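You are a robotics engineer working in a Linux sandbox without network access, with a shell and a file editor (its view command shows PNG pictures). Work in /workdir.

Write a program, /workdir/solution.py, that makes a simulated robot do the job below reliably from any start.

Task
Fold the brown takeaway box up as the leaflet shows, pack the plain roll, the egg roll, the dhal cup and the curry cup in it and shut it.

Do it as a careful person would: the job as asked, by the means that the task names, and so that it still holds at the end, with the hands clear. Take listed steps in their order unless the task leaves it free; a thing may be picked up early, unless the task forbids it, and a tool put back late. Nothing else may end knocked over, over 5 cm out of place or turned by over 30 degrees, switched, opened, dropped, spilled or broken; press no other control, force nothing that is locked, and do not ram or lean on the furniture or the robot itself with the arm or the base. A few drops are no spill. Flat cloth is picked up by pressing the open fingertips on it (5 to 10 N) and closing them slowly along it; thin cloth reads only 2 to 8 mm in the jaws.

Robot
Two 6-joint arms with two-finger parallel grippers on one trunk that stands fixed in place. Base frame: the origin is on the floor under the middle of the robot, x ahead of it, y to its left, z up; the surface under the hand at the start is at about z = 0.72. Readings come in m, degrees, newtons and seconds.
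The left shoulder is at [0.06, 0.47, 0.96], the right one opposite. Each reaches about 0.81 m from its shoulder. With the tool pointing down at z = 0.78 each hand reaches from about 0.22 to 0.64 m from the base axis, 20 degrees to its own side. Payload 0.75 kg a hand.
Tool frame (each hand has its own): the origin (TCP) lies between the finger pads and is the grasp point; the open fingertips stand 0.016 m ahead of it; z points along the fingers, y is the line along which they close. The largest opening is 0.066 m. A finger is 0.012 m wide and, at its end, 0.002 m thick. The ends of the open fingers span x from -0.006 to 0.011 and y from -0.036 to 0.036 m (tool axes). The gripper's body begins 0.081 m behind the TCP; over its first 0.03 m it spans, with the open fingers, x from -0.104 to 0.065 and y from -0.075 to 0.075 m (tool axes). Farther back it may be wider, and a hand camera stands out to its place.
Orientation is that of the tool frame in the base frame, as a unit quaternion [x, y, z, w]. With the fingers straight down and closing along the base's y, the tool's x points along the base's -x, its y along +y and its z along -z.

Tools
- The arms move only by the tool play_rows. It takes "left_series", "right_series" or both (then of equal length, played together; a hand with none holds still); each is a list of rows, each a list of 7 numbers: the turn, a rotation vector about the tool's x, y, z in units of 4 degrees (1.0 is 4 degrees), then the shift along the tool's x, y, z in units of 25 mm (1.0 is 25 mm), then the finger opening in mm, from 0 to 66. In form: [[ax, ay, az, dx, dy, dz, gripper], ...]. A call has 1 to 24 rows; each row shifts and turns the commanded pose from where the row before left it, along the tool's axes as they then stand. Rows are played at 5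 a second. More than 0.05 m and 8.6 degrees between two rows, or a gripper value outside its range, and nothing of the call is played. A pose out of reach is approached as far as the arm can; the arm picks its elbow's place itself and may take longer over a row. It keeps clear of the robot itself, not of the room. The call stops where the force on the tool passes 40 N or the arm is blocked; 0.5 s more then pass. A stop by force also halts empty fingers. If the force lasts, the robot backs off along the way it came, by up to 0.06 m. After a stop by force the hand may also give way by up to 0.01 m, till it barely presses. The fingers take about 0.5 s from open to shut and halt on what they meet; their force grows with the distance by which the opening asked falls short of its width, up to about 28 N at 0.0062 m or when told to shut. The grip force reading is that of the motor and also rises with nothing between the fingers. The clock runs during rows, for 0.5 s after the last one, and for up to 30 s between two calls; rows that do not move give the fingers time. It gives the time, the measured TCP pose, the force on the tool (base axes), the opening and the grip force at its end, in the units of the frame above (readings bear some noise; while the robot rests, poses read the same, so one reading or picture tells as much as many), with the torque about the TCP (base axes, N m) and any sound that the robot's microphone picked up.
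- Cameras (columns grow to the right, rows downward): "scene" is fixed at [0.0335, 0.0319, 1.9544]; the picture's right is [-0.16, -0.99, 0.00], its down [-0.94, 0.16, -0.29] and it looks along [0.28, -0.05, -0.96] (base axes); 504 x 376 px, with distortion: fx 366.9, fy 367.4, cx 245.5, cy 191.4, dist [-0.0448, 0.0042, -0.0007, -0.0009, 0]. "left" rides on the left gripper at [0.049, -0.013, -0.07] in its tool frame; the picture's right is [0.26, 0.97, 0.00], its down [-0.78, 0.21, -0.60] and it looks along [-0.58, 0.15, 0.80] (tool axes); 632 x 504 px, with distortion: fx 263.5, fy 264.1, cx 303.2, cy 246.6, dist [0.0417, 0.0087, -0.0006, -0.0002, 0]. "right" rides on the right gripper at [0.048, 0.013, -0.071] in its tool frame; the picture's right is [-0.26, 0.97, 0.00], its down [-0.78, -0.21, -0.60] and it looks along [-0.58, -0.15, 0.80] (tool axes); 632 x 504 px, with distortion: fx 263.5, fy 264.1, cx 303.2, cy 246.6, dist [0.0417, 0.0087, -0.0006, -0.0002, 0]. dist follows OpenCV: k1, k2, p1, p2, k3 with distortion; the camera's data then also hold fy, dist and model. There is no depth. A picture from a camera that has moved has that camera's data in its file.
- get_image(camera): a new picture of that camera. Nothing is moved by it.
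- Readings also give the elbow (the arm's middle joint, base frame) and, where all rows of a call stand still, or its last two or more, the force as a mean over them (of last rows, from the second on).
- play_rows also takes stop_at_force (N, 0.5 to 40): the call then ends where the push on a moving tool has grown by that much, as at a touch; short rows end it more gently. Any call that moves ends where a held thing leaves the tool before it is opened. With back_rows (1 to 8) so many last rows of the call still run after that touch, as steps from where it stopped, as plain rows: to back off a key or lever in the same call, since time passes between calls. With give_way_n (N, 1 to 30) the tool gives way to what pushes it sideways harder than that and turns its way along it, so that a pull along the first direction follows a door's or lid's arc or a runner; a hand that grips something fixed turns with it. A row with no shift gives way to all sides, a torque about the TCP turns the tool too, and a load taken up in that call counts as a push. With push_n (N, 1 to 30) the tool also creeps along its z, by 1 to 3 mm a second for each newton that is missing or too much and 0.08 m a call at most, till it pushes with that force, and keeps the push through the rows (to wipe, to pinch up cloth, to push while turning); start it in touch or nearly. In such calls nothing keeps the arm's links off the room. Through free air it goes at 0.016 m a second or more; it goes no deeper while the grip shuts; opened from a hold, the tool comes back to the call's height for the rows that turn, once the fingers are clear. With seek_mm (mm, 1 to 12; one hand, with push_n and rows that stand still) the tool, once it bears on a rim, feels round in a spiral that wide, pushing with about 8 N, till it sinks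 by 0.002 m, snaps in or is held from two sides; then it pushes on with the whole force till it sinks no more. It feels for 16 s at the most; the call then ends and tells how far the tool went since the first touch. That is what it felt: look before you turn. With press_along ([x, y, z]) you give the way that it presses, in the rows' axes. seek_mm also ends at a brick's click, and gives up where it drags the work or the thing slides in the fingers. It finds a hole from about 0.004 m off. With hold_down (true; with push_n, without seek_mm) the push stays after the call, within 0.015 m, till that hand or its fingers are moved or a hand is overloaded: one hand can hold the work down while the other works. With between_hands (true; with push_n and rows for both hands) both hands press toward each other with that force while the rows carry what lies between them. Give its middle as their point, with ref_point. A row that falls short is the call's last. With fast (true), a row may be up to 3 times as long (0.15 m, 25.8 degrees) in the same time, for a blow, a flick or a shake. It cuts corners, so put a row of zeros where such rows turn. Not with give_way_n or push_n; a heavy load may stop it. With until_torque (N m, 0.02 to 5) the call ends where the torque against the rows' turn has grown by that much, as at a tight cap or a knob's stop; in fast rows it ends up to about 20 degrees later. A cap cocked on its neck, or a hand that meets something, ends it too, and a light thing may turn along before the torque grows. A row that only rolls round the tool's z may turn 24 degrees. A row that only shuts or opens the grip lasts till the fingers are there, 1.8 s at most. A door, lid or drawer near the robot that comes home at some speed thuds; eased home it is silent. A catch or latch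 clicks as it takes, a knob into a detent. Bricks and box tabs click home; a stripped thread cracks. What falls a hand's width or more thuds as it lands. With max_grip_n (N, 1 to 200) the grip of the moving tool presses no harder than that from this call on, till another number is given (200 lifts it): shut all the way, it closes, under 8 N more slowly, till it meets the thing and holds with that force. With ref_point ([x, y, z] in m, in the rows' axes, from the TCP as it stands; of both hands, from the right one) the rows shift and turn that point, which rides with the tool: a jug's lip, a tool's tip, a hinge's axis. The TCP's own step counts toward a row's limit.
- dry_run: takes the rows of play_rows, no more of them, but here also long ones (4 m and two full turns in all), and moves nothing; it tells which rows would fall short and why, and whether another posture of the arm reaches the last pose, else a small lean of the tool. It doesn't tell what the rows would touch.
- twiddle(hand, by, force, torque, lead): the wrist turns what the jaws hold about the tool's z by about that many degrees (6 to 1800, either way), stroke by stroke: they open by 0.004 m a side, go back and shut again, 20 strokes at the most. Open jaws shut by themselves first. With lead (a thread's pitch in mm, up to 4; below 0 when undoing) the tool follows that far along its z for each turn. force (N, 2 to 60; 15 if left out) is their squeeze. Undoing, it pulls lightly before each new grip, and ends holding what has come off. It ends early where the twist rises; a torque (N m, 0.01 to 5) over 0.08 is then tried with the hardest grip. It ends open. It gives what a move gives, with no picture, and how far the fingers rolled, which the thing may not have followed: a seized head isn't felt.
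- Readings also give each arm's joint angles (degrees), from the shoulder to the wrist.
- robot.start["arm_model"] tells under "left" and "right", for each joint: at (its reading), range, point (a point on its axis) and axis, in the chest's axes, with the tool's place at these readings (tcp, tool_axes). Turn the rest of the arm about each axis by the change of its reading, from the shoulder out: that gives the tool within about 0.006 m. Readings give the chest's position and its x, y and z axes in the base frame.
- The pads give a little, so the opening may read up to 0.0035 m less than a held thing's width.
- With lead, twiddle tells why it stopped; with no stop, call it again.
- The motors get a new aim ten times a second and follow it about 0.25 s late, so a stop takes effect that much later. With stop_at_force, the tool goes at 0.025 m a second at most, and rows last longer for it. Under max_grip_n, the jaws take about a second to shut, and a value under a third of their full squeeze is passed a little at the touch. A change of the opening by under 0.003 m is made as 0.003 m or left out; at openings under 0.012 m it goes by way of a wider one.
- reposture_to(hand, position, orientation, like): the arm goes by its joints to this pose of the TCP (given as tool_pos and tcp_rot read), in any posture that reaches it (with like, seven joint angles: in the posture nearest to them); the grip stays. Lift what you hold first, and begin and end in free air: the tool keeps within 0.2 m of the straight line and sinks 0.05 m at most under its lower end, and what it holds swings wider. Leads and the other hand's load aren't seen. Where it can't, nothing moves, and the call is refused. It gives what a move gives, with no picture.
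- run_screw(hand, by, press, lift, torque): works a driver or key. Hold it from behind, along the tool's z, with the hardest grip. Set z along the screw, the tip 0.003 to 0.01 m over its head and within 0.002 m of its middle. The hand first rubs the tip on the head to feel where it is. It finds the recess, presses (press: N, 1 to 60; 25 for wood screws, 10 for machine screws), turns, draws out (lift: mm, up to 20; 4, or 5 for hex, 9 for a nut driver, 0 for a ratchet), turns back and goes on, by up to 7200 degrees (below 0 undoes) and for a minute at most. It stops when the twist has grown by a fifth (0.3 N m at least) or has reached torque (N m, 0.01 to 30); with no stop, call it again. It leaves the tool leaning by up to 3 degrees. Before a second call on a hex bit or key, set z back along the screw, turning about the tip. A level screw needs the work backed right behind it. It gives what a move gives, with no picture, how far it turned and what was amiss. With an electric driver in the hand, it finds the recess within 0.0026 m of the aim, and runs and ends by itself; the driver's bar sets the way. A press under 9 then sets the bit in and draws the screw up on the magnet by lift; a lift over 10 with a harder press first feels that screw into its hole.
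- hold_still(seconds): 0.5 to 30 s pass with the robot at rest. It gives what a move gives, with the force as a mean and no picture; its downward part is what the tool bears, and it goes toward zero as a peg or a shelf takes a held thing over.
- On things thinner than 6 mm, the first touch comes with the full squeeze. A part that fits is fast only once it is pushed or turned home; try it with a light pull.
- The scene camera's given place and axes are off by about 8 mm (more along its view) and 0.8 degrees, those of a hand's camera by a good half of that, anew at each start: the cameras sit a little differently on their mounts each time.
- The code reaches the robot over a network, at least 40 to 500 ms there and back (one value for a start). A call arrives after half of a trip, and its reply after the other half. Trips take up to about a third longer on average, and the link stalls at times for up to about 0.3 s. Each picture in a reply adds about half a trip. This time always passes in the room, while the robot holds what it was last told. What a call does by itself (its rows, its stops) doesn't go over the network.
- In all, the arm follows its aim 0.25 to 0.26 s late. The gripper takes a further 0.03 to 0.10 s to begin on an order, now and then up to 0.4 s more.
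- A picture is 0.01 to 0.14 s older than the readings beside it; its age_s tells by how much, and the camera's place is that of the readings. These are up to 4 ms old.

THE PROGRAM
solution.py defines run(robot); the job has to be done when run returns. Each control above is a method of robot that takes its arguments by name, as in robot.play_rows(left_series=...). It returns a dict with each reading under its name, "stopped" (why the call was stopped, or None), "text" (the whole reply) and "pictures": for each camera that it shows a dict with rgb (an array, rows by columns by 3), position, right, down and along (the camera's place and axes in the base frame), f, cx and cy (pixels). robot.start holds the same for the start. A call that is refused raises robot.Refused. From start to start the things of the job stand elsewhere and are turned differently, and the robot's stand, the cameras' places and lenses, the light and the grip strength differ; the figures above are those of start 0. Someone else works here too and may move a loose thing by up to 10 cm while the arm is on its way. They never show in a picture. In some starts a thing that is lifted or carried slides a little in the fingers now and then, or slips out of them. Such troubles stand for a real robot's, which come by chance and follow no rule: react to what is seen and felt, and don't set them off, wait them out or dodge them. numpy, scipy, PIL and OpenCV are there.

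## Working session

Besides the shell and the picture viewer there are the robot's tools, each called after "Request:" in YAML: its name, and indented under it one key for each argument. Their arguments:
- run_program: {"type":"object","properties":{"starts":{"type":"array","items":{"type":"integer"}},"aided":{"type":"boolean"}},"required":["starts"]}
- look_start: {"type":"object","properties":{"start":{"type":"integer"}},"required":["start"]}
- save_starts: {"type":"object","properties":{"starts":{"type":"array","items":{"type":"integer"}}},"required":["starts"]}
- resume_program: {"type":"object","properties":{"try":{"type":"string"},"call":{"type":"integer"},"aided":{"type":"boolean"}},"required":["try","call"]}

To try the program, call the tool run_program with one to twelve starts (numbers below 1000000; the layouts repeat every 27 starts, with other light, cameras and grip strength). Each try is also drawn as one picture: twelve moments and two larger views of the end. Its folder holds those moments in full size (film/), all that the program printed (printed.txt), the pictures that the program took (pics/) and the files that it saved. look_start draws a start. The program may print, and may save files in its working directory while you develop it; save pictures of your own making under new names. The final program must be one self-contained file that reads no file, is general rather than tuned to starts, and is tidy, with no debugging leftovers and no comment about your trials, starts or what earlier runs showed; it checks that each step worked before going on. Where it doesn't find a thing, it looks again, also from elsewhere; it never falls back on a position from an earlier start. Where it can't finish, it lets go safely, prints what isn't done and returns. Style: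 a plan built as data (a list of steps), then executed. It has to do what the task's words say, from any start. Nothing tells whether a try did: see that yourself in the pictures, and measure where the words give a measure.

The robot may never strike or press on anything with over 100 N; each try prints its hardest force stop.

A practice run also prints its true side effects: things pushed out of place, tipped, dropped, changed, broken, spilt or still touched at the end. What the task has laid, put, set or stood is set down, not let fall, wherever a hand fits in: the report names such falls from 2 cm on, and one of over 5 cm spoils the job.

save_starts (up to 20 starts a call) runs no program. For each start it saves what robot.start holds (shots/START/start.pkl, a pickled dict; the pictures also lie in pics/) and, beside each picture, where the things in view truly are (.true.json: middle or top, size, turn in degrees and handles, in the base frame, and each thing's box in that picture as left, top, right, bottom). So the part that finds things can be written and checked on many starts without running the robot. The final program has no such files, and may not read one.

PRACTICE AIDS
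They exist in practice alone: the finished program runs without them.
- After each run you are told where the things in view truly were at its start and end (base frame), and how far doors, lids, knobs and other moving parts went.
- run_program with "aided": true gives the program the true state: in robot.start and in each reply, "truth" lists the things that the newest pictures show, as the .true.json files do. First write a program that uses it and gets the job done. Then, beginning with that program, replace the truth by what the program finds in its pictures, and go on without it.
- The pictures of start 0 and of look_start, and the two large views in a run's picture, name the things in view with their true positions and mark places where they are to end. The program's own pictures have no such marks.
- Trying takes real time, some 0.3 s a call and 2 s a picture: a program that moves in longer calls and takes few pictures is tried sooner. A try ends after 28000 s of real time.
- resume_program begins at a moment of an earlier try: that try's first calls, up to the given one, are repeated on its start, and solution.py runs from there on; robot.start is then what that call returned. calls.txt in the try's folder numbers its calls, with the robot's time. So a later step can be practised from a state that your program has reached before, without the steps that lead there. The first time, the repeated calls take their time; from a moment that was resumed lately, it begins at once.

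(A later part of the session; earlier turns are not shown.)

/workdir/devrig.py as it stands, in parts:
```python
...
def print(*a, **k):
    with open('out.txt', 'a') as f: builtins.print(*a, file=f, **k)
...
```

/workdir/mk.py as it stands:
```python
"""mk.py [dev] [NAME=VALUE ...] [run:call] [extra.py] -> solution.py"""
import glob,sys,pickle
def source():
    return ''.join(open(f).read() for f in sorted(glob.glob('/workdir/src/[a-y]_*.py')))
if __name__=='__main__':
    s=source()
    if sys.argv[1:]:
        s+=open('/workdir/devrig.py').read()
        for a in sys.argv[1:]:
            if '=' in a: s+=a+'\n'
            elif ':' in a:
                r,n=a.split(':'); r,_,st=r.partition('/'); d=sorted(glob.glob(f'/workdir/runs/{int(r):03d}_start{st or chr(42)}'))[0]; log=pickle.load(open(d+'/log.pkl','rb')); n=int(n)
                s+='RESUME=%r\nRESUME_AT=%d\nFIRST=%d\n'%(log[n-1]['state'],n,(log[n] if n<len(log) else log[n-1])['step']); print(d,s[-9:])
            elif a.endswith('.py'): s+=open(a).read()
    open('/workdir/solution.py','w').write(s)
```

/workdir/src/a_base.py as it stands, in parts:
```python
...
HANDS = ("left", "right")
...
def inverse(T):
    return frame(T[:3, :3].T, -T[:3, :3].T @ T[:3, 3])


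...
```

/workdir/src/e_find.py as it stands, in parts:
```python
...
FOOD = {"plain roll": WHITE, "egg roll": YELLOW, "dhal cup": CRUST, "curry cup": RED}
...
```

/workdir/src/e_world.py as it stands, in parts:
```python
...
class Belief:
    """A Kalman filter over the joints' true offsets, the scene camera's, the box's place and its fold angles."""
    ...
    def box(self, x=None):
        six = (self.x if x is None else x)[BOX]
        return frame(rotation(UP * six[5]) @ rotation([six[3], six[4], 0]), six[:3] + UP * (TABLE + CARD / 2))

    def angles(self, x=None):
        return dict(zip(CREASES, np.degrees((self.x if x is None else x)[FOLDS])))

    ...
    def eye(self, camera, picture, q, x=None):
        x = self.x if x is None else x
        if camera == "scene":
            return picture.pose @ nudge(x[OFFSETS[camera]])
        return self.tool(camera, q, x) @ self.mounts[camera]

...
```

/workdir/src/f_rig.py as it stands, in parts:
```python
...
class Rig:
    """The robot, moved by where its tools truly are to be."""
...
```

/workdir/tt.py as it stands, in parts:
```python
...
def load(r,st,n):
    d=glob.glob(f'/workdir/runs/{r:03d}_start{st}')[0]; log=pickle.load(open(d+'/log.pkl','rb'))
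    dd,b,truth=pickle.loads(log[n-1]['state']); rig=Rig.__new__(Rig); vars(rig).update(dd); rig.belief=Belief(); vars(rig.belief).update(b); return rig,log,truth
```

```bash
cd /workdir; for s in 69 55 56 64; do echo "---- $s"; python3 sm.py 81/$s s29 | sed -E 's/ (CC|DC|ER|PR)=[-0-9,]*//g' | cut -c1-200 | awk '/lead_lid|tuck|LOOK/' | sed -n '13,28p'; done
```

```text
---- 69
#639 go<lead_lid l -3,65,59 e-3,-4,-3 F1,2,3 w66.0/0 | box=417,162,0 LBE=90 lid=50
#640 go<lead_lid l -2,64,54 e-2,2,-5 F-3,1,-1 w58.1/1 | lid=66
#641 lead_lid<shut_lid r 4,-141,66 e4,-1,1 F5,6,-4 w0.0/6 |
#642 lead_lid<shut_lid r 1,-158,127 e1,-1,0 F0,1,-3 w0.0/6 |
#643 LOOK r m0.78 at 416,164,-1 err -1,2,-0.6 RBE=95(90)? LBE=90(90)? lid=64(66) LLW=95(95)?
#644 lead_lid<shut_lid r 0,-119,123 e0,0,0 F-3,-3,4 w0.0/7 |
#645 lead_lid<shut_lid r 1,-86,112 e0,0,0 F-4,-4,2 w0.0/6 |
#646 tuck<lead_lid l -2,62,52 e-2,0,-6 F0,3,4 w58.1/0 r -1,-72,103 e-1,1,1 F-4,-9,3 w0.0/6 | box=418,160,0 lid=70 LF=68
#647 tuck<lead_lid l 1,64,53 e0,1,-1 F-1,6,0 w58.4/2 r 2,-67,91 e0,0,1 F-6,-14,6 w0.0/7 | box=420,163,0 BW=86 lid=76 LF=78
#648 tuck<insist l 0,64,52 e0,1,-1 F1,7,-6 w59.1/4 r 2,-67,90 e0,0,0 F-5,-12,4 w0.0/7 |
#649 tuck<insist l -1,64,53 e0,1,-1 F3,7,-7 w59.4/5 r 2,-68,86 e0,0,-1 F6,-2,0 w0.0/6 |
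#650 tuck<insist l -2,63,53 e-2,2,-4 F6,8,-9 w59.4/5 r 1,-68,89 e1,-1,0 F3,-4,-1 w0.0/6 |
#651 tuck<lead_lid l 3,67,55 e3,7,2 F-3,13,0 w56.4/0 r 7,-65,84 e7,6,26 F-7,-17,17 w0.0/7 | box=424,168,1 lid=79
#652 lead_lid<shut_lid l 2,61,52 e2,2,1 F-4,3,3 w56.4/0 r 3,-101,72 e3,-1,-1 F4,5,-4 w0.0/7 | box=423,166,0 BW=90 LF=56
#653 go<lead_lid l 2,62,51 e2,3,5 F-12,10,26 w53.1/0 | lid=87 LF=22
#654 lead_lid<shut_lid | LF=10
---- 55
#672 go<lead_lid l -1,42,92 e-1,-7,3 F-5,3,5 w0.0/20 | BW=90 lid=47
#673 go<lead_lid l -3,62,63 e-3,-6,1 F0,1,4 w66.0/0 | box=415,155,0 LBE=90
#674 go<lead_lid l -2,61,60 e-2,-1,1 F-2,1,-1 w58.4/1 | lid=60
#675 lead_lid<shut_lid r 2,-139,67 e2,0,2 F5,6,-4 w0.0/0 |
#676 lead_lid<shut_lid r 0,-156,130 e0,1,3 F1,1,-2 w0.0/0 |
#677 LOOK r m0.81 at 412,160,-1 err -3,5,-0.8 RBE=89(90)? LBE=83(90) lid=58(60) LLW=96(96)?
#678 lead_lid<shut_lid r -4,-110,145 e-4,1,1 F-5,-5,3 w0.0/0 |
#679 lead_lid<shut_lid r -2,-78,133 e0,0,0 F-5,-7,2 w0.0/0 |
#680 tuck<lead_lid l -1,58,59 e-1,-4,0 F1,2,-3 w58.4/0 r -1,-71,104 e-1,3,2 F-3,-8,4 w0.0/0 | BW=88 lid=64 LF=85
#681 tuck<lead_lid l -1,59,57 e-1,-2,0 F-1,5,-3 w58.4/1 r 0,-65,90 e0,1,1 F-5,-11,4 w0.0/0 | BW=85 lid=70 LF=104
#682 tuck<lead_lid l -1,54,56 e-1,-6,3 F-2,4,-1 w56.4/2 r -3,-67,57 e-3,3,-1 F-5,-8,5 w0.0/0 | BW=90 lid=73 LF=117
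#683 lead_lid<shut_lid l 0,57,54 e0,-2,3 F-3,0,-1 w55.6/1 r 1,-99,74 e1,1,2 F5,6,-5 w0.0/0 | BW=86 lid=80 LF=93
#684 go<lead_lid l -1,57,46 e-1,-2,0 F-4,2,7 w53.2/2 | lid=94 LF=85
#685 lead_lid<shut_lid |
#686 lead_lid<shut_lid l 4,61,72 e4,-2,6 F5,-4,-4 w52.8/0 |
#687 lead_lid<shut_lid l 2,82,149 e2,-1,6 F-1,-1,-3 w52.8/0 |
---- 56
#641 go<lead_lid l -1,63,62 e-1,-6,0 F-1,0,4 w66.0/0 | box=417,149,0 LBE=90 lid=44
#642 go<lead_lid l 1,61,60 e1,-1,1 F-3,1,1 w58.6/2 | lid=56
#643 lead_lid<shut_lid r 12,-147,62 e12,-7,-3 F6,4,-4 w0.0/7 |
#644 lead_lid<shut_lid r 5,-161,126 e5,-4,-1 F2,1,-2 w0.0/7 |
#645 LOOK r m0.81 at 417,154,-1 err 0,5,-0.5 RBE=89(90)? LBE=85(90)? lid=54(56) LLW=96(96)?
#646 lead_lid<shut_lid r 5,-112,153 e5,-5,-2 F-5,-5,2 w0.0/7 |
#647 lead_lid<shut_lid r 4,-79,137 e1,-1,-1 F-6,-6,2 w0.0/6 |
#648 tuck<lead_lid l 0,60,57 e0,-2,-2 F-2,3,-1 w58.1/0 r 4,-76,101 e4,-3,-2 F-5,-7,4 w0.0/7 | lid=62 LF=82
#649 tuck<lead_lid l 1,60,57 e1,-2,0 F0,4,-2 w58.2/0 r 4,-68,87 e4,-1,-2 F-4,-10,3 w0.0/7 | BW=85 lid=71 LF=100
#650 tuck<lead_lid l 1,56,54 e1,-3,1 F-2,5,-1 w55.6/2 r 5,-70,57 e5,1,0 F-1,-4,2 w0.0/6 | BW=87 lid=79 LF=111
#651 lead_lid<shut_lid l 2,57,54 e2,-2,2 F-2,1,1 w55.6/1 r 6,-104,70 e6,-3,-3 F6,5,-5 w0.0/7 | lid=82 LF=93
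#652 go<lead_lid l 2,57,47 e2,-2,1 F-7,5,14 w53.0/0 | lid=94 LF=86
#653 lead_lid<shut_lid | BW=89
#654 lead_lid<shut_lid l 6,63,69 e6,-1,4 F6,-2,-3 w52.8/0 |
#655 lead_lid<shut_lid l 6,83,149 e6,-1,6 F0,-1,-3 w52.8/0 |
#659 LOOK r m0.92 at 418,149,-0 err 1,1,-0.2 RBE=89(90)? LBE=85(90)? lid=91(95) LLW=90(96)
---- 64
#664 go<lead_lid l -2,42,94 e-2,-7,5 F-6,4,3 w0.0/23 | BW=90 lid=46
#665 go<lead_lid l -3,64,64 e-3,-5,2 F0,2,2 w65.7/1 | LBE=90
#666 go<lead_lid l 0,62,60 e0,0,2 F1,1,-1 w58.2/0 | lid=59
#667 lead_lid<shut_lid r 5,-140,63 e5,0,-2 F6,5,-4 w0.0/7 |
#668 lead_lid<shut_lid r 0,-156,124 e0,1,-4 F-1,0,-4 w0.0/7 |
#669 LOOK r m0.83 at 413,161,-2 err -1,-1,-0.8 RBE=97(90)? LBE=86(90)? lid=58(59) LF=49(54)
#670 lead_lid<shut_lid r -2,-109,144 e-2,1,-4 F-4,-5,3 w0.0/6 |
#671 lead_lid<shut_lid r 1,-77,132 e0,0,-1 F-5,-7,2 w0.0/7 |
#672 tuck<lead_lid l -2,59,59 e-2,-3,1 F0,3,-3 w58.5/1 r 2,-72,104 e2,1,2 F-4,-9,4 w0.0/7 | box=414,160,-1 lid=63 LF=84
#673 tuck<lead_lid l -1,59,59 e-1,-2,2 F-1,5,-1 w58.5/2 r 3,-67,88 e3,0,-1 F-4,-10,5 w0.0/7 | BW=87 lid=67 LF=104
#674 tuck<lead_lid l -1,55,55 e-1,-5,3 F-1,6,-1 w55.8/1 r 1,-69,57 e1,2,0 F-4,-7,4 w0.0/7 | BW=90 lid=74 LF=116
#675 lead_lid<shut_lid l 0,58,55 e0,-1,4 F-2,1,-1 w55.8/1 r 3,-101,70 e3,0,-2 F6,6,-5 w0.0/7 | BW=87 lid=80 LF=94
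#676 go<lead_lid l -1,57,47 e-1,-1,1 F-4,3,7 w53.1/1 | lid=95 LF=85 RBE=90
#677 lead_lid<shut_lid |
#678 lead_lid<shut_lid l 2,62,70 e2,-1,5 F4,-3,-2 w52.8/0 |
#679 lead_lid<shut_lid l 1,84,146 e1,1,4 F0,-1,-4 w52.8/0 |
```

```bash
cd /workdir; cat tt.py | head -40
```

```text
import mk,numpy as np,pickle,glob
g={}; exec(mk.source(),g); globals().update(g)
def load(r,st,n):
    d=glob.glob(f'/workdir/runs/{r:03d}_start{st}')[0]; log=pickle.load(open(d+'/log.pkl','rb'))
    dd,b,truth=pickle.loads(log[n-1]['state']); rig=Rig.__new__(Rig); vars(rig).update(dd); rig.belief=Belief(); vars(rig.belief).update(b); return rig,log,truth
```

```bash
cd /workdir; cat sm.py | head -60; ls runs | sed 's/_start.*//' | uniq -c | tail -16
```

```text
"""sm.py [runs...] : compact per-step summary; sm.py run step[-step] : details"""
import sys,glob,os,re
def finds(r):
    r,_,s=r.partition('/'); return sorted(glob.glob(f'/workdir/runs/{int(r):03d}_start{s or "*"}'),key=lambda d:int(d.split('start')[1]))
def find(r): return finds(r)[0]
def lines(d): return open(d+'/out.txt').read().split('\n')
a=sys.argv[1:]
if len(a)>=2 and (a[1].startswith('s') or a[1].startswith('c')):
    d=find(a[0]); lo,_,hi=a[1][1:].partition('-'); lo=int(lo); hi=int(hi or lo); step=-1; n=0
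    for l in lines(d):
        m=re.match(r'== (\d+)',l)
        if m: step=int(m.group(1))
        m=re.match(r'#(\d+)',l)
        if m: n=int(m.group(1))
        if lo<=(step if a[1][0]=='s' else n)<=hi and not(len(a)>2 and re.search(a[2],l)): print(re.sub(r'stopped in |; the commanded pose.*|\(left hand\)|<fold_flap|<fold_ear|<pack','',l)[:190])
else:
    for d in [d for r in a for d in finds(r)]:
        out=[]; L=lines(d)
        for l in L:
            m=re.match(r'== (\d+) .*#(\d+)',l)
            if m: out.append(f'{m.group(1)}@{m.group(2)}')
            elif l.startswith('== end') : out.append('\n   '+l[3:])
            elif 'BAD' in l: out.append('['+' '.join(l.split()[:5:2])+']')
            elif '>>' in l and 'left the tool' not in l and 'click' not in l: out.append('['+l.split()[0]+l[l.index('>>')+2:][:70]+']')
            elif l and not l.startswith('#'): out.append('\n   '+l[:200].replace('<run_path>.',''))
        print(os.path.basename(d),' '.join(out))
      1 066
      1 067
      1 068
      3 069
      3 070
      3 071
      3 072
      1 073
      3 074
      1 075
      8 076
      8 077
     12 078
     12 079
     12 080
     12 081
```

```bash
cd /workdir; python3 sm.py 81/65 s28-29 | sed -E 's/ (CC|DC|ER|PR)=[-0-9,]*//g' | cut -c1-220 | head -60; cat devrig.py | head -120
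```

```text
== 28 bring the box near the right arm (after #615, 2405s)
#616 travel<bring_box l 1,-69,179 e0,-1,-1 F-4,2,0 w38.9/0 |
#617 travel<bring_box l -2,-80,81 e0,0,0 F0,0,3 w38.9/0 |
#618 LOOK l m0.85 at 413,246,-0 err 1,2,0.9 RBE=92(90)? LBE=93(88)? LF=54(53)?
#619 bring_box l 1,-77,32 e0,0,0 F0,-1,2 w34.9/0 |
#620 bring_box l 0,-77,31 e0,1,-1 F-5,5,0 w8.3/33 |
#621 bring_box l -1,-76,32 e-1,2,-1 F-5,6,2 w8.3/33 | box=412,160,-1
#622 bring_box l 0,-79,86 e1,0,-2 F1,0,-3 w65.6/0 |
#623 LOOK l m0.85 at 415,161,-0 err 3,1,0.7 RBE=92(90)? LBE=93(88)? LF=54(53)?
== 29 shut the lid (after #623, 2436s)
#624 travel<lead_lid l 11,236,202 e0,1,3 F6,2,-2 w65.6/0 |
#625 travel<lead_lid l 0,307,151 e0,0,0 F-2,-2,2 w65.6/0 |
#626 LOOK l m0.94 at 416,162,-0 err 4,2,0.6 RBE=92(90)? LBE=93(88)? LF=54(53)
#627 travel<lead_lid r -13,-114,72 e-13,5,-5 F-3,-4,3 w0.6/0 |
#628 travel<lead_lid r -12,-113,31 e-3,2,-1 F-5,-6,4 w0.6/0 |
#629 LOOK r m0.54 BAD at 414,159,-1 err 2,-1,0.2 RBE=92(90) LBE=93(88)
#629 LOOK r m0.43 BAD at 415,161,-1 err 3,1,0.3 RBE=92(90) LBE=93(88)
shut the lid: the box does not show as it should
#630 let_go<recover l -1,307,148 e1,1,-1 F0,-1,1 w65.6/0 |
#631 let_go<recover l -2,362,168 e0,-1,0 F-5,-3,2 w65.6/0 |
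#632 let_go<recover r -9,-111,30 e0,3,-2 F-1,-3,2 w12.6/0 |
#633 let_go<recover r -10,-157,73 e-2,-1,-1 F5,5,-4 w12.6/0 |
#634 travel<park l -89,416,262 e0,0,1 F5,3,1 w65.6/0 |
#635 travel<park r -8,-668,257 e-1,-1,2 F5,-1,1 w65.9/0 |
#636 travel<park r -84,-743,259 e-1,0,0 F4,-2,1 w65.9/0 |
#637 LOOK s m0.61 at 420,288,-5 err 8,128,-3.5 RBE=92(90)? LBE=93(88)? BW=33(34) lid=58(-1) LF=50(53)?
== 29 shut the lid (after #637, 2488s)
!! <run_path>.Trouble: the right hand does not reach there
== end (after #637, 2488s) RS=89 LS=89 RFE=90 LFE=90 RBE=90 LBE=88 FW=90 WT=82 IW=97 BW=34 lid=-1 RLW=95 LLW=96 LF=53



# ================================================================ development wrapper
import pickle, builtins, copy, traceback, sys as _sys, time as _time
def print(*a, **k):
    with open('out.txt', 'a') as f: builtins.print(*a, file=f, **k)
np.set_printoptions(precision=4, suppress=True, linewidth=200)
BOXN = 'brown takeaway box'
def short(n): return ''.join(w[0] for w in n.split()).upper() if n != 'lid' else 'lid'
def ints(v, s=1): return ','.join('%d' % round(x * s) for x in v)
class Spy:
    """Logs every call; keeps the newest truth of each thing."""
    def __init__(s, robot):
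        s.r = robot; s.start = robot.start; s.Refused = robot.Refused; s.log = []; s.truth = {}; s.fresh = set(); s.rig = None; s.step = 0; s.shown = {}; s.pending = None; s.take(robot.start)
    def take(s, r):
        s.fresh = set()
        for t in r.get('truth') or []: s.truth[t['name']] = t; s.fresh.add(t['name'])
    def flush(s):
        if s.log and s.log[-1]['kind'] != 'old' and 'state' not in s.log[-1]: s.log[-1]['state'] = s.state()
        if s.pending:
            e, s.pending, rig = s.pending, None, s.rig; out = ''
            Bi = inverse(rig.belief.box())
            for h in HANDS:
                if h + '_series' in e['kw']:
                    out += f" {h[0]} {ints(apply(Bi @ rig.tool(h), TIP), 1000)} e{ints(Bi[:3, :3] @ rig.miss(h), 1000)} F{ints(Bi[:3, :3] @ rig.force(h))} w{1000 * rig.width(h):.1f}/{rig.reading[h + '_gripper_force']:.0f}"
            if e['kind'] != 'pic': print(f"#{len(s.log)} {e['tag']}{out} |{s.tstate()}", *e['extra'])
    def __getattr__(s, name):
        def call(**kw):
            s.flush()
            f = _sys._getframe(1); tags = []
            while f.f_code.co_name not in ('stepper', 'run', 'test', '<module>'):
                if not (isinstance(f.f_locals.get('self'), Rig) and f.f_code.co_name not in ('travel', 'park')): tags.append(f.f_code.co_name)
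                last = f; f = f.f_back
            r = getattr(s.r, name)(**kw); s.take(r)
            e = dict(kind=name, kw=kw, r={k: v for k, v in r.items() if k != 'pictures'}, tag='<'.join(tags[:2]), step=s.step, extra=[])
            if name == 'get_image':
                c = kw['camera']; e.update(kind='pic', cam=c, pic=r['pictures'][c], q=None if c == 'scene' else s.rig.joints(c), before=copy.deepcopy(vars(s.rig.belief)), fits=[])
            else:
                e['extra'] = ['>> ' + l[:110] for l in r['text'].split('\n') if not l.startswith(('left_', 'right_', 'chest', 't:', 'stop', 'left joints', 'right joints'))] + (['>> ' + r['stopped'][:110]] if r['stopped'] else [])
            s.log.append(e); s.pending = e; return r
        return call
    def state(s):
        d = {k: v for k, v in vars(s.rig).items() if k not in ('robot', 'belief')}
        d['reading'] = {k: v for k, v in d['reading'].items() if k not in ('pictures', 'truth', 'arm_model')}
        return pickle.dumps((d, vars(s.rig.belief), s.truth))
    def ang(s, n): return s.truth.get(BOXN + ' ' + n, {}).get('now', np.nan)
    def tstate(s):
        out = ''
        for k, t in sorted(s.truth.items()):
            v = np.array([t['now']]) if 'now' in t and k.startswith(BOXN) else np.r_[np.array(t['centre']) * 1000, t['yaw'], t['tilt']] if k == BOXN or k in FOOD else None
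            if v is not None and np.abs(v - s.shown.get(k, 0)).max() > 1.9:
                s.shown[k] = v; out += f" {short(k[19:]) if 'now' in t else 'box' if k == BOXN else short(k)}={ints(v if len(v) == 1 or v[4] else v[:4] if k in FOOD else v[[0, 1, 3]])}"
        return out
_see_box, _fit, _see_food, _run = Belief.see_box, Sight.fit, see_food, run
def _fit2(self, *a):
    m = _fit(self, *a)
    if a[0] == (10, 6, 3, 3) and m - 0.02 * (SPY.match >= 0) > SPY.match: SPY.match = m - 0.02 * (SPY.match >= 0); SPY.sight = self
    return m
def _see_box2(w, camera, picture, q, reach, least):
    moved = [k for k in CREASES if w.doubt(k) > UNSURE]; SPY.match = -1; before = copy.deepcopy(vars(w)); ok = _see_box(w, camera, picture, q, reach, least); t = SPY.truth.get(BOXN); x = SPY.sight.x; A = w.angles(x); B = w.box(x)
    SPY.log[-1].get('fits', []).append((before, moved, reach))
    print(f"#{len(SPY.log)} LOOK {camera[0]} m{SPY.match:.2f}{'' if ok else ' BAD'} at {ints(B[:2, 3], 1000)},{yaw_of(B):.0f}", *([f"err {ints(B[:2, 3] - t['centre'][:2], 1000)},{yaw_of(B) - t['yaw']:.1f}"] if t else []),
          *[f'{short(k)}={v:.0f}({SPY.ang(k):.0f}){chr(63) * int(ok and w.doubt(k) > 4)}' for k, v in A.items() if k in moved or (abs(v - SPY.ang(k)) > 3.5 and BOXN + ' ' + k in SPY.fresh)])
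    return ok
_find_food = find_food
def find_food(picture, eye, name, *a):
    T, m = _find_food(picture, eye, name, *a); t = SPY.truth.get(name)
    print(f"#{len(SPY.log)} FOOD {name} m{m:.2f} at {ints(T[:2, 3], 1000)},{yaw_of(T):.0f}", *([f"err {ints(T[:2, 3] - t['centre'][:2], 1000)},{((yaw_of(T) - t['yaw'] + 90) % 180 - 90) * ('roll' in name):.0f}"] if t else []))
    return T, m
Belief.see_box, Sight.fit = _see_box2, _fit2
_Rig = Rig
class Rig(_Rig):
    def __init__(self, spy):
        if 'RESUME' in globals():
            d, b, truth = pickle.loads(RESUME); spy.truth = {**truth, **spy.truth}
            self.tints = {}; vars(self).update(d); self.robot = spy; self.belief = Belief(); vars(self.belief).update(b); self.belief.angles()['inner wall'] > 85 and self.belief.lock(LOCKED); spy.log = [dict(kind='old')] * RESUME_AT
        else: _Rig.__init__(self, spy)
        spy.rig = self
class Enough(Exception): pass
def run(robot):
    global SPY, PLAN
    SPY = Spy(robot); t0 = _time.time(); count = {}
    def wrap(k, title, action):
        def stepper(rig, *a):
            SPY.flush(); SPY.step = k; count[k] = count.get(k, 0) + 1
            if k > globals().get('LAST', 99) or count[k] > globals().get('TRIES', 99): raise Enough
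            print(f'== {k} {title} (after #{len(SPY.log)}, {_time.time() - t0:.0f}s)')
            try: return action(rig, *a)
            except Trouble:
                SPY.flush()
                if count[k] >= globals().get('TRIES', 99): print('!!', traceback.format_exc().split('\n')[-2]); raise Enough
                raise
        return stepper
    PLAN = [(t, wrap(k, t, f), *a) for k, (t, f, *a) in enumerate(PLAN) if k >= globals().get('FIRST', 0)]
    try: test(Rig(SPY)) if 'test' in globals() else _run(SPY)
    except Enough: pass
    except Exception: print(traceback.format_exc())
    SPY.flush(); print(f'== end (after #{len(SPY.log)}, {_time.time() - t0:.0f}s)', ' '.join(f'{short(k)}={SPY.ang(k):.0f}' for k in CREASES))
    for k, e in enumerate(SPY.log[:-1]):
        if e['kind'] == 'pic' and SPY.log[k + 1]['kind'] == 'pic' and 0: e.pop('state', None)
    pickle.dump(SPY.log, open('log.pkl', 'wb'))
```

```bash
cd /workdir; cat ov.py | head -30; python3 ov.py 2 1 81/65:629:0t 81/65:629:0 81/64:661:0 81/65:637:0
```

```text
"""ov.py cols scale run/start:call[:fit][t] ... : refit logged looks and draw the outline (green matched, red not); t = with true angles"""
import sys,copy
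from tt import *
import tt
def refit(spec):
    a=spec.rstrip('t').split(':'); r,st=map(int,a[0].split('/')); n=int(a[1]); k=int(a[2]) if len(a)>2 else 0
    rig,log,tr=load(r,st,n); e=log[n-1]; before,moved,reach=e['fits'][k]; w=Belief(); vars(w).update(copy.deepcopy(before)); p=Picture(e['pic']); c=e['cam']
    if c!='scene': p.hide(finger_mask(p,w.mounts[c],rig.width(c)))
    true={k:tr.get('brown takeaway box '+k,{}).get('now',np.nan) for k in CREASES}
    if spec.endswith('t'):
        for k,v in true.items():
            if v==v: w.expect(k,v,2)
        moved={}
    for k in moved:
        if 'side' in k and len(moved)>1: w.expect(k,w.angles()[k],7)
    got=[]; f=Sight.fit
    def fit(s,*a):
        m=f(s,*a)
        if a[0][-1]==3: got.append((m,s))
        return m
    Sight.fit=fit; w.see_box(c,p,e['q'],reach,0); Sight.fit=f
    m,s=max(got,key=lambda x:x[0]); return p,s,m,true,c
if __name__=='__main__':
    cols,sc=int(sys.argv[1]),float(sys.argv[2]); ims=[]
    for spec in sys.argv[3:]:
        p,s,m,true,c=refit(spec); o=s.outline(s.x,EDGE_PANEL>=0); im=cv2.resize(np.clip(p.rgb,0,255).astype(np.uint8)[:,:,::-1],None,fx=sc,fy=sc,interpolation=cv2.INTER_CUBIC)
        ev=o.evidence(np.arange(-2,2.1,.5)).max(axis=1)
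        for at,v,fl in zip(o.at,ev,o.fluted): cv2.circle(im,tuple(((at+.5)*sc).astype(int)),2,((255,255,0) if fl else (0,255,0)) if v>.4 else ((255,0,255) if fl else (0,0,255)),-1)
        if c!='scene': im=cv2.rotate(im,cv2.ROTATE_180)
        A=s.belief.angles(s.x); print(spec,'m%.2f'%m,len(ev),*['%s=%.0f(%.0f)'%(k,A[k],v) for k,v in true.items() if abs(A[k]-v)>3]); cv2.putText(im,spec,(3,14),0,.5,(0,255,255),1); ims.append(im)
81/65:629:0t m0.58 73 left side=85(89)
81/65:629:0 m0.56 48 left back ear=93(88)Traceback (most recent call last):
  File "/workdir/ov.py", line 26, in <module>
    p,s,m,true,c=refit(spec); o=s.outline(s.x,EDGE_PANEL>=0); im=cv2.resize(np.clip(p.rgb,0,255).astype(np.uint8)[:,:,::-1],None,fx=sc,fy=sc,interpolation=cv2.INTER_CUBIC)
                 ~~~~~^^^^^^
  File "/workdir/ov.py", line 7, in refit
    rig,log,tr=load(r,st,n); e=log[n-1]; before,moved,reach=e['fits'][k]; w=Belief(); vars(w).update(copy.deepcopy(before)); p=Picture(e['pic']); c=e['cam']
                                                            ~^^^^^^^^
KeyError: 'fits'
```

```bash
cd /workdir; python3 sm.py 81/64 s29 | grep LOOK; python3 ov.py 2 0.9 81/65:629:0t 81/65:626:0 81/69:632:0 81/65:637:0 2>&1 | tail -5; python3 sm.py 81/69 s29 | grep LOOK
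```

```text
#654 LOOK l m0.88 at 415,161,-1 err 2,-3,0.3 RBE=97(90)? LBE=86(86)? LF=54(54)
#657 LOOK r m0.78 at 412,159,-1 err -1,-5,-0.4 RBE=97(90)? LBE=86(86)?
#669 LOOK r m0.83 at 413,161,-2 err -1,-1,-0.8 RBE=97(90)? LBE=86(90)? lid=58(59) LF=49(54)
#683 LOOK r m0.95 at 420,158,-2 err 6,-2,-0.5 RBE=97(90)? LBE=86(90)? lid=93(95) LLW=90(94)
                 ~~~~~^^^^^^
  File "/workdir/ov.py", line 7, in refit
    rig,log,tr=load(r,st,n); e=log[n-1]; before,moved,reach=e['fits'][k]; w=Belief(); vars(w).update(copy.deepcopy(before)); p=Picture(e['pic']); c=e['cam']
                                                            ~^^^^^^^^
KeyError: 'fits'
#628 LOOK l m0.76 at 417,165,0 err 0,1,0.4 RBE=95(89)? LBE=90(85)? LF=55(55)?
#631 LOOK r m0.74 at 414,163,-0 err -3,-1,-0.3 RBE=95(89)? LBE=90(85)? LF=55(55)?
#643 LOOK r m0.78 at 416,164,-1 err -1,2,-0.6 RBE=95(90)? LBE=90(90)? lid=64(66) LLW=95(95)?
#665 LOOK s m0.98 at 423,166,-1 err -1,1,-0.5 RBE=95(90)? LBE=90(90)? BW=49(49) lid=50(51) RLW=97(93) LLW=90(94) LF=50(36)?
#667 LOOK l m0.94 at 423,167,-0 err -1,2,-0.3 RBE=95(89)? LBE=90(86)? RLW=97(93) LLW=90(94) LF=35(36)
#670 LOOK r m0.76 at 422,166,-0 err -2,1,-0.4 RBE=95(89)? LBE=90(86)? RLW=97(93) LLW=90(94)
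#682 LOOK r m0.21 BAD at 438,156,0 err -9,14,6.3 RBE=95(127) LBE=90(126) WT=80(84) IW=100(95) BW=86(71) lid=51(57) LLW=92(99) LF=50(40)
#682 LOOK r m0.24 BAD at 439,154,1 err -8,12,6.6 RBE=95(127) LBE=90(126) WT=80(84) IW=100(95) BW=86(71) lid=50(57) LLW=91(99) LF=50(40)
```

```bash
cd /workdir; python3 ov.py 2 0.9 81/65:629:0t 81/65:626:0 81/69:631:0 81/65:637:0 2>&1 | tail -5
```

```text
81/65:629:0t m0.58 73 left side=85(89)
81/65:626:0 m0.94 208 left back ear=77(88)
81/69:631:0 m0.76 130 right back ear=95(89) left back ear=90(85) inner wall=100(97)
81/65:637:0 m0.61 523 left back ear=93(88) lid=58(-1) lid flap=50(53)
```

View /workdir/v/a.png

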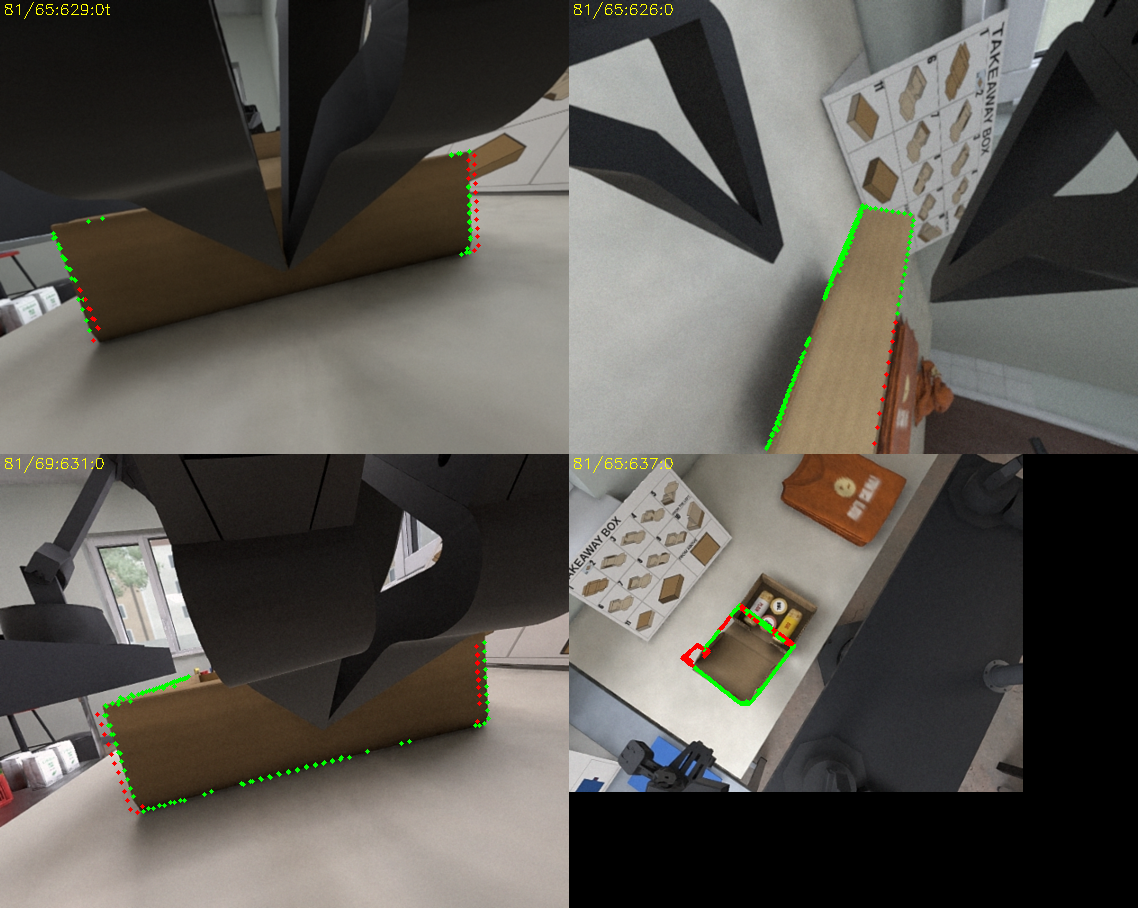

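```bash
cd /workdir; cat > a_.py <<'E'
import glob,pickle,sys
from tt import *
B='brown takeaway box '
for r in (76,77,78,79,81):
  for d in sorted(glob.glob(f'runs/{r:03d}_start*'),key=lambda d:int(d.split('start')[1])):
    try: log=pickle.load(open(d+'/log.pkl','rb'))
    except Exception: continue
    idx=[k for k,e in enumerate(log) if e.get('tag','').startswith('tuck<lead_lid')]
    if not idx: continue
    idx=idx[:3]
    def tr(k):
        dd,b,t=pickle.loads(log[k]['state']); return '%2.0f/%2.0f/%3.0f'%tuple(t[B+n]['now'] for n in('back wall','lid','lid flap'))
    def miss(k):
        dd,b,t=pickle.loads(log[k]['state']); rig=Rig.__new__(Rig); vars(rig).update(dd); rig.belief=Belief(); vars(rig.belief).update(b)
        Bi=inverse(rig.belief.box()); return ' '.join('%s%3.0f,%3.0f'%(h[0],*(Bi[:3,:3]@rig.miss(h))[1:]*1000) for h in HANDS), rig
    k0=idx[0]
    print(d[5:].replace('_start','/'), 'pre',tr(k0-1),'seen %2.0f'%miss(k0-1)[1].belief.angles()['lid'],miss(k0-1)[0][:8],'|',tr(idx[0]),'|',tr(idx[1]),'|',tr(idx[2]-1),idx[2]-idx[1]-1,miss(idx[2]-1)[0],'|',tr(idx[2]),miss(idx[2])[0],'|',tr(idx[2]+1),'|',tr(idx[2]+2))
E
python3 a_.py
```

```text
079/29 pre 90/61/ 53 seen 61 l  2, -0 | 90/64/ 83 | 86/74/ 89 | 86/74/ 89 0 l  2, -2 r  2,  4 | 87/81/ 96 l  2,  1 r -1,  4 | 87/83/ 92 | 88/95/ 85
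079/32 pre 90/59/ 52 seen 58 l  2,  0 | 90/61/ 84 | 85/71/ 96 | 85/71/ 96 0 l -0, -1 r  1,  3 | 86/80/105 l -1,  1 r  1,  0 | 87/81/ 93 | 88/95/ 85
079/34 pre 90/62/ 51 seen 59 l  3, -2 | 90/65/ 80 | 86/74/ 85 | 86/74/ 86 1 l  1, -1 r -1,  0 | 87/83/ 96 l  3, -1 r  1,  2 | 87/85/ 92 | 88/95/ 85
079/37 pre 90/54/ 51 seen 53 l -2,  5 | 89/62/ 86 | 86/67/106 | 85/69/106 3 l -3,  1 r  1,  1 | 86/78/108 l -3,  2 r  1, -0 | 86/78/ 93 | 88/91/ 88
079/40 pre 90/60/ 52 seen 61 l  1,  3 | 90/63/ 82 | 87/67/105 | 87/67/105 0 l  0,  1 r  1,  2 | 90/72/116 l -3,  5 r  3,  1 | 87/79/ 94 | 88/94/ 85
079/42 pre 90/60/ 52 seen 59 l -2,  1 | 90/61/ 84 | 87/68/102 | 87/68/102 0 l -1,  1 r  0,  2 | 90/73/114 l -5,  4 r  2, -0 | 88/79/ 94 | 88/95/ 85
079/44 pre 90/61/ 52 seen 59 l  2, -0 | 89/65/ 83 | 85/72/ 95 | 85/72/ 95 0 l  1, -1 r -1,  3 | 87/81/108 l -0,  0 r  0,  1 | 87/83/ 93 | 88/95/ 85
079/45 pre 90/57/ 52 seen 57 l -1,  3 | 88/64/ 84 | 85/70/101 | 85/70/101 0 l -0,  1 r -0,  1 | 90/71/115 l -5,  5 r  1, -1 | 86/78/ 93 | 88/94/ 86
079/47 pre 90/58/ 54 seen 56 l  0,  2 | 90/63/ 82 | 85/72/ 97 | 85/72/ 97 0 l  1,  0 r -1, -1 | 87/81/108 l  0,  1 r  0,  0 | 87/82/ 93 | 88/95/ 85
079/49 pre 90/59/ 53 seen 59 l -1,  1 | 90/62/ 81 | 85/72/ 94 | 85/72/ 94 0 l  1, -1 r  2,  2 | 87/80/102 l -0,  0 r  1,  2 | 87/82/ 93 | 88/95/ 85
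079/50 pre 90/58/ 60 seen 58 l -4,  3 | 90/63/ 86 | 90/63/113 | 86/73/101 2 l -1, -2 r -1, -1 | 87/81/103 l -1, -0 r -2,  2 | 87/82/ 93 | 88/94/ 85
081/51 pre 90/64/ 53 seen 62 l  0, -2 | 90/67/ 77 | 86/75/ 84 | 86/77/ 79 2 l  2, -1 r -2, -1 | 86/79/ 76 l  8,  2 r  6, 27 | 90/79/ 54 | 90/87/ 24
081/55 pre 90/59/ 54 seen 58 l -1,  2 | 88/64/ 85 | 85/70/104 | 85/70/104 0 l -2,  0 r  1,  1 | 90/73/117 l -6,  3 r  3, -1 | 86/80/ 93 | 88/94/ 85
081/56 pre 90/55/ 54 seen 54 l  0,  1 | 90/62/ 82 | 85/71/100 | 85/71/100 0 l -2,  0 r -1, -2 | 87/79/111 l -3,  1 r  1, -0 | 87/82/ 93 | 88/94/ 86
081/64 pre 90/58/ 54 seen 58 l -0,  2 | 90/63/ 84 | 87/67/104 | 87/67/104 0 l -2,  2 r -0, -1 | 90/74/116 l -5,  3 r  2, -0 | 87/80/ 94 | 88/95/ 85
081/66 pre 90/62/ 53 seen 61 l -2, -1 | 90/64/ 77 | 86/72/ 91 | 86/73/ 93 1 l  1, -2 r -1, -1 | 90/77/113 l -2,  0 r  0,  1 | 88/81/ 94 | 88/94/ 86
081/67 pre 90/60/ 53 seen 61 l  1,  2 | 90/63/ 81 | 85/71/100 | 85/71/100 0 l  1,  1 r -0,  2 | 88/79/109 l -2,  2 r  0,  1 | 87/82/ 93 | 88/95/ 85
081/68 pre 90/58/ 54 seen 59 l  2,  0 | 87/65/ 84 | 85/71/ 98 | 85/71/ 98 0 l -2,  1 r  1,  1 | 86/79/107 l -2,  3 r  3,  1 | 87/81/ 93 | 88/95/ 85
081/69 pre 90/65/ 55 seen 64 l  1, -4 | 89/70/ 68 | 86/76/ 78 | 86/77/ 78 3 l  2, -4 r -1,  0 | 86/79/ 77 l  7,  2 r  6, 26 | 90/80/ 56 | 90/87/ 22
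```

```bash
cd /workdir; cat fb3.py; nproc; free -g | head -2; cat mk.py | head -40; cat ed.py; grep -h FOOD runs/081_start61/out.txt | head; grep -h FOOD runs/081_start63/out.txt | head -30
```

```text
"""fb3.py part parts runs : dumps features of food finds"""
import sys,re,os
os.environ['OMP_NUM_THREADS']='1'
from tt import *
cv2.setNumThreads(1)
part,parts=map(int,sys.argv[1:3]); rows=[]
for d in [d for r in sys.argv[3:] for d in sorted(glob.glob(f'runs/{int(r):03d}_*'))][part::parts]:
    log=pickle.load(open(d+'/log.pkl','rb')); txt=open(d+'/out.txt').read()
    for n in sorted({int(m) for m in re.findall(r'#(\d+) FOOD',txt)}):
        e=log[n-1]; dd,b,tr=pickle.loads(e['state']); w=Belief(); vars(w).update(b); c=e['cam']; p=Picture(e['pic'])
        if c=='scene': continue
        p.hide(finger_mask(p,w.mounts[c],dd['reading'][c+'_width'])); wide='seek' in e['tag']; eye=w.eye(c,p,e['q'])
        for name in FOOD if wide else re.findall(rf'#{n} FOOD (\w+ \w+)',txt)[:1]:
            t=tr[name]; T,m=find_food(p,eye,name,(0.45,0.1) if wide else np.add(t['centre'][:2],.01),0.32 if wide else 0.11,w.box())
            err=np.linalg.norm(T[:2,3]-t['centre'][:2]); ok=err<.028 and ('cup' in name or abs((yaw_of(T)-t['yaw']+90)%180-90)<20)
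            x,y=grid(np.arange(-.007,.0071,.001),np.arange(-.014,.0141,.001)).reshape(-1,2).T
            px=p.project(apply(inverse(eye)@T,np.c_[x,y,0*x+.027])); g_=sample(p.grey,px[None])[0]; hid=(sample(p.hidden,px[None])[0]>0.01)|~p.inside(px)
            label,*_,ground=[np.median(sample(p.grey,p.project(apply(inverse(eye)@T,pts))[None])) for pts,_,_ in food_marks(name,WHITE)]
            rows.append((d[5:],n,c,name,wide,ok,m,label/ground,np.percentile(g_,10)/np.percentile(g_,90),hid.mean(),t['centre'][2]>.7355))
pickle.dump(rows,open(f'/tmp/fb3_{part}.pkl','wb'))
2
               total        used        free      shared  buff/cache   available
Mem:               3           0           0           0           2           3
"""mk.py [dev] [NAME=VALUE ...] [run:call] [extra.py] -> solution.py"""
import glob,sys,pickle
def source():
    return ''.join(open(f).read() for f in sorted(glob.glob('/workdir/src/[a-y]_*.py')))
if __name__=='__main__':
    s=source()
    if sys.argv[1:]:
        s+=open('/workdir/devrig.py').read()
        for a in sys.argv[1:]:
            if '=' in a: s+=a+'\n'
            elif ':' in a:
                r,n=a.split(':'); r,_,st=r.partition('/'); d=sorted(glob.glob(f'/workdir/runs/{int(r):03d}_start{st or chr(42)}'))[0]; log=pickle.load(open(d+'/log.pkl','rb')); n=int(n)
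                s+='RESUME=%r\nRESUME_AT=%d\nFIRST=%d\n'%(log[n-1]['state'],n,(log[n] if n<len(log) else log[n-1])['step']); print(d,s[-9:])
            elif a.endswith('.py'): s+=open(a).read()
    open('/workdir/solution.py','w').write(s)
def sub(path, *pairs):
    path='/workdir/'+path; s=open(path).read()
    for a,b in zip(pairs[::2],pairs[1::2]):
        assert s.count(a)>=1,(path,a)
        s=s.replace(a,b)
    open(path,'w').write(s)
#26 FOOD plain roll m0.23 at 598,106,71 err 38,178,-21
#26 FOOD egg roll m0.18 at 515,-137,102 err 9,4,0
#26 FOOD dhal cup m0.12 at 399,-64,0 err 8,4,-0
#26 FOOD curry cup m0.30 at 305,-95,0 err 8,4,0
#26 FOOD plain roll m0.10 at 566,-78,128 err 0,1,0
#26 FOOD egg roll m0.09 at 441,-53,2 err -2,1,-1
#26 FOOD dhal cup m0.35 at 546,63,0 err 246,28,0
#26 FOOD curry cup m0.32 at 291,-85,0 err -2,2,0
#29 FOOD dhal cup m0.29 at 303,38,0 err 3,3,0
#29 FOOD curry cup m0.17 at 294,-84,0 err 1,3,0
#551 FOOD plain roll m0.10 at 563,-80,128 err -3,-1,0
#551 FOOD egg roll m0.09 at 438,-55,3 err -5,-1,-0
#551 FOOD dhal cup m0.39 at 297,29,0 err -2,-3,0
#551 FOOD curry cup m0.52 at 287,-87,0 err -6,0,0
#554 FOOD dhal cup m0.23 at 299,31,0 err 0,-1,0
#554 FOOD curry cup m0.18 at 294,-87,0 err 1,0,0
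#557 FOOD plain roll m0.15 at 569,-78,128 err 3,1,0
#566 FOOD plain roll m0.16 at 418,60,121 err 2,0,0
#571 FOOD plain roll m0.44 at 398,67,69 err -78,-6,-52
#575 FOOD plain roll m0.27 at 634,278,70 err 158,205,-51
#578 FOOD plain roll m0.46 at 605,202,82 err 129,129,-39
#581 FOOD plain roll m0.27 at 634,276,70 err 158,203,-51
#584 FOOD plain roll m0.46 at 604,203,84 err 128,130,-37
#587 FOOD plain roll m0.28 at 635,284,74 err 159,211,-47
#590 FOOD plain roll m0.47 at 610,203,90 err 134,130,-31
#593 FOOD plain roll m0.27 at 641,292,70 err 165,219,-51
#596 FOOD plain roll m0.46 at 610,213,89 err 134,140,-32
#599 FOOD plain roll m0.27 at 633,279,72 err 157,206,-49
#602 FOOD plain roll m0.46 at 603,198,88 err 127,125,-33
#605 FOOD plain roll m0.28 at 635,285,76 err 159,212,-45
#608 FOOD plain roll m0.46 at 610,201,92 err 134,128,-28
#615 FOOD plain roll m0.28 at 634,279,71 err 158,206,-50
#618 FOOD plain roll m0.46 at 604,200,88 err 128,127,-32
#621 FOOD plain roll m0.27 at 634,280,72 err 158,207,-49
```

```bash
cd /workdir; cat > fb4.py <<'E'
"""fb4.py runs : dumps the wide food pictures with truth to /tmp/wide.pkl"""
import sys,re,os
from tt import *
out=[]
for d in [d for r in sys.argv[1:] for d in sorted(glob.glob(f'runs/{int(r):03d}_*'))]:
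    try: log=pickle.load(open(d+'/log.pkl','rb'))
    except Exception: continue
    txt=open(d+'/out.txt').read(); last=None; cnt=0
    for n in sorted({int(m) for m in re.findall(r'#(\d+) FOOD',txt)}):
        e=log[n-1]
        if e['kind']!='pic' or e['cam']=='scene': continue
        dd,b,tr=pickle.loads(e['state']); w=Belief(); vars(w).update(b); c=e['cam']
        wide='seek' in e['tag']
        if wide and d.endswith('081_start63') and n>582: continue
        out.append(dict(id=f"{int(d[5:8])}/{d.split('start')[1]}:{n}",cam=c,pic=e['pic'],mount=w.mounts[c],width=dd['reading'][c+'_width'],eye=w.eye(c,None,e['q']),box=w.box(),wide=wide,tints=dd.get('tints',{}).get(c,[]),
            names=re.findall(rf'#{n} FOOD (\w+ \w+)',txt),truth={k:tr[k] for k in tr if k in FOOD or 'leaflet' in k or 'sheet' in k},tag=e['tag']))
    del log
print(len(out),sum(o['wide'] for o in out)); print(list(tr))
pickle.dump([o for o in out if o['wide']],open('/tmp/wide.pkl','wb')); pickle.dump([o for o in out if not o['wide']],open('/tmp/near.pkl','wb'))
E
python3 fb4.py 76 77 78 79 81; ls -la /tmp/*.pkl | tail -4
```

```text
662 210
['brown takeaway box', 'plain roll', 'brown takeaway box inside', 'egg roll', 'dhal cup', 'curry cup', 'brown takeaway box back wall', 'brown takeaway box left side', 'brown takeaway box right side', 'brown takeaway box left back ear', 'brown takeaway box right back ear', 'brown takeaway box front wall', 'brown takeaway box inner wall', 'brown takeaway box lid', 'brown takeaway box wall top', 'folded orange t-shirt', 'brown takeaway box lid flap', 'yellow day tag', 'blue tub lid', 'brown takeaway box right lid wing', 'brown takeaway box left lid wing', 'peg holder', 'brown takeaway box left front ear', 'brown takeaway box right front ear', 'leaflet']
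-rw-r--r-- 1 agent agent     19330 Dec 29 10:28 /tmp/fb3_1.pkl
-rw-r--r-- 1 agent agent    277143 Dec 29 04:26 /tmp/log.pkl
-rw-r--r-- 1 agent agent 433113650 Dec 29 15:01 /tmp/near.pkl
-rw-r--r-- 1 agent agent 201137411 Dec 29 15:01 /tmp/wide.pkl
```

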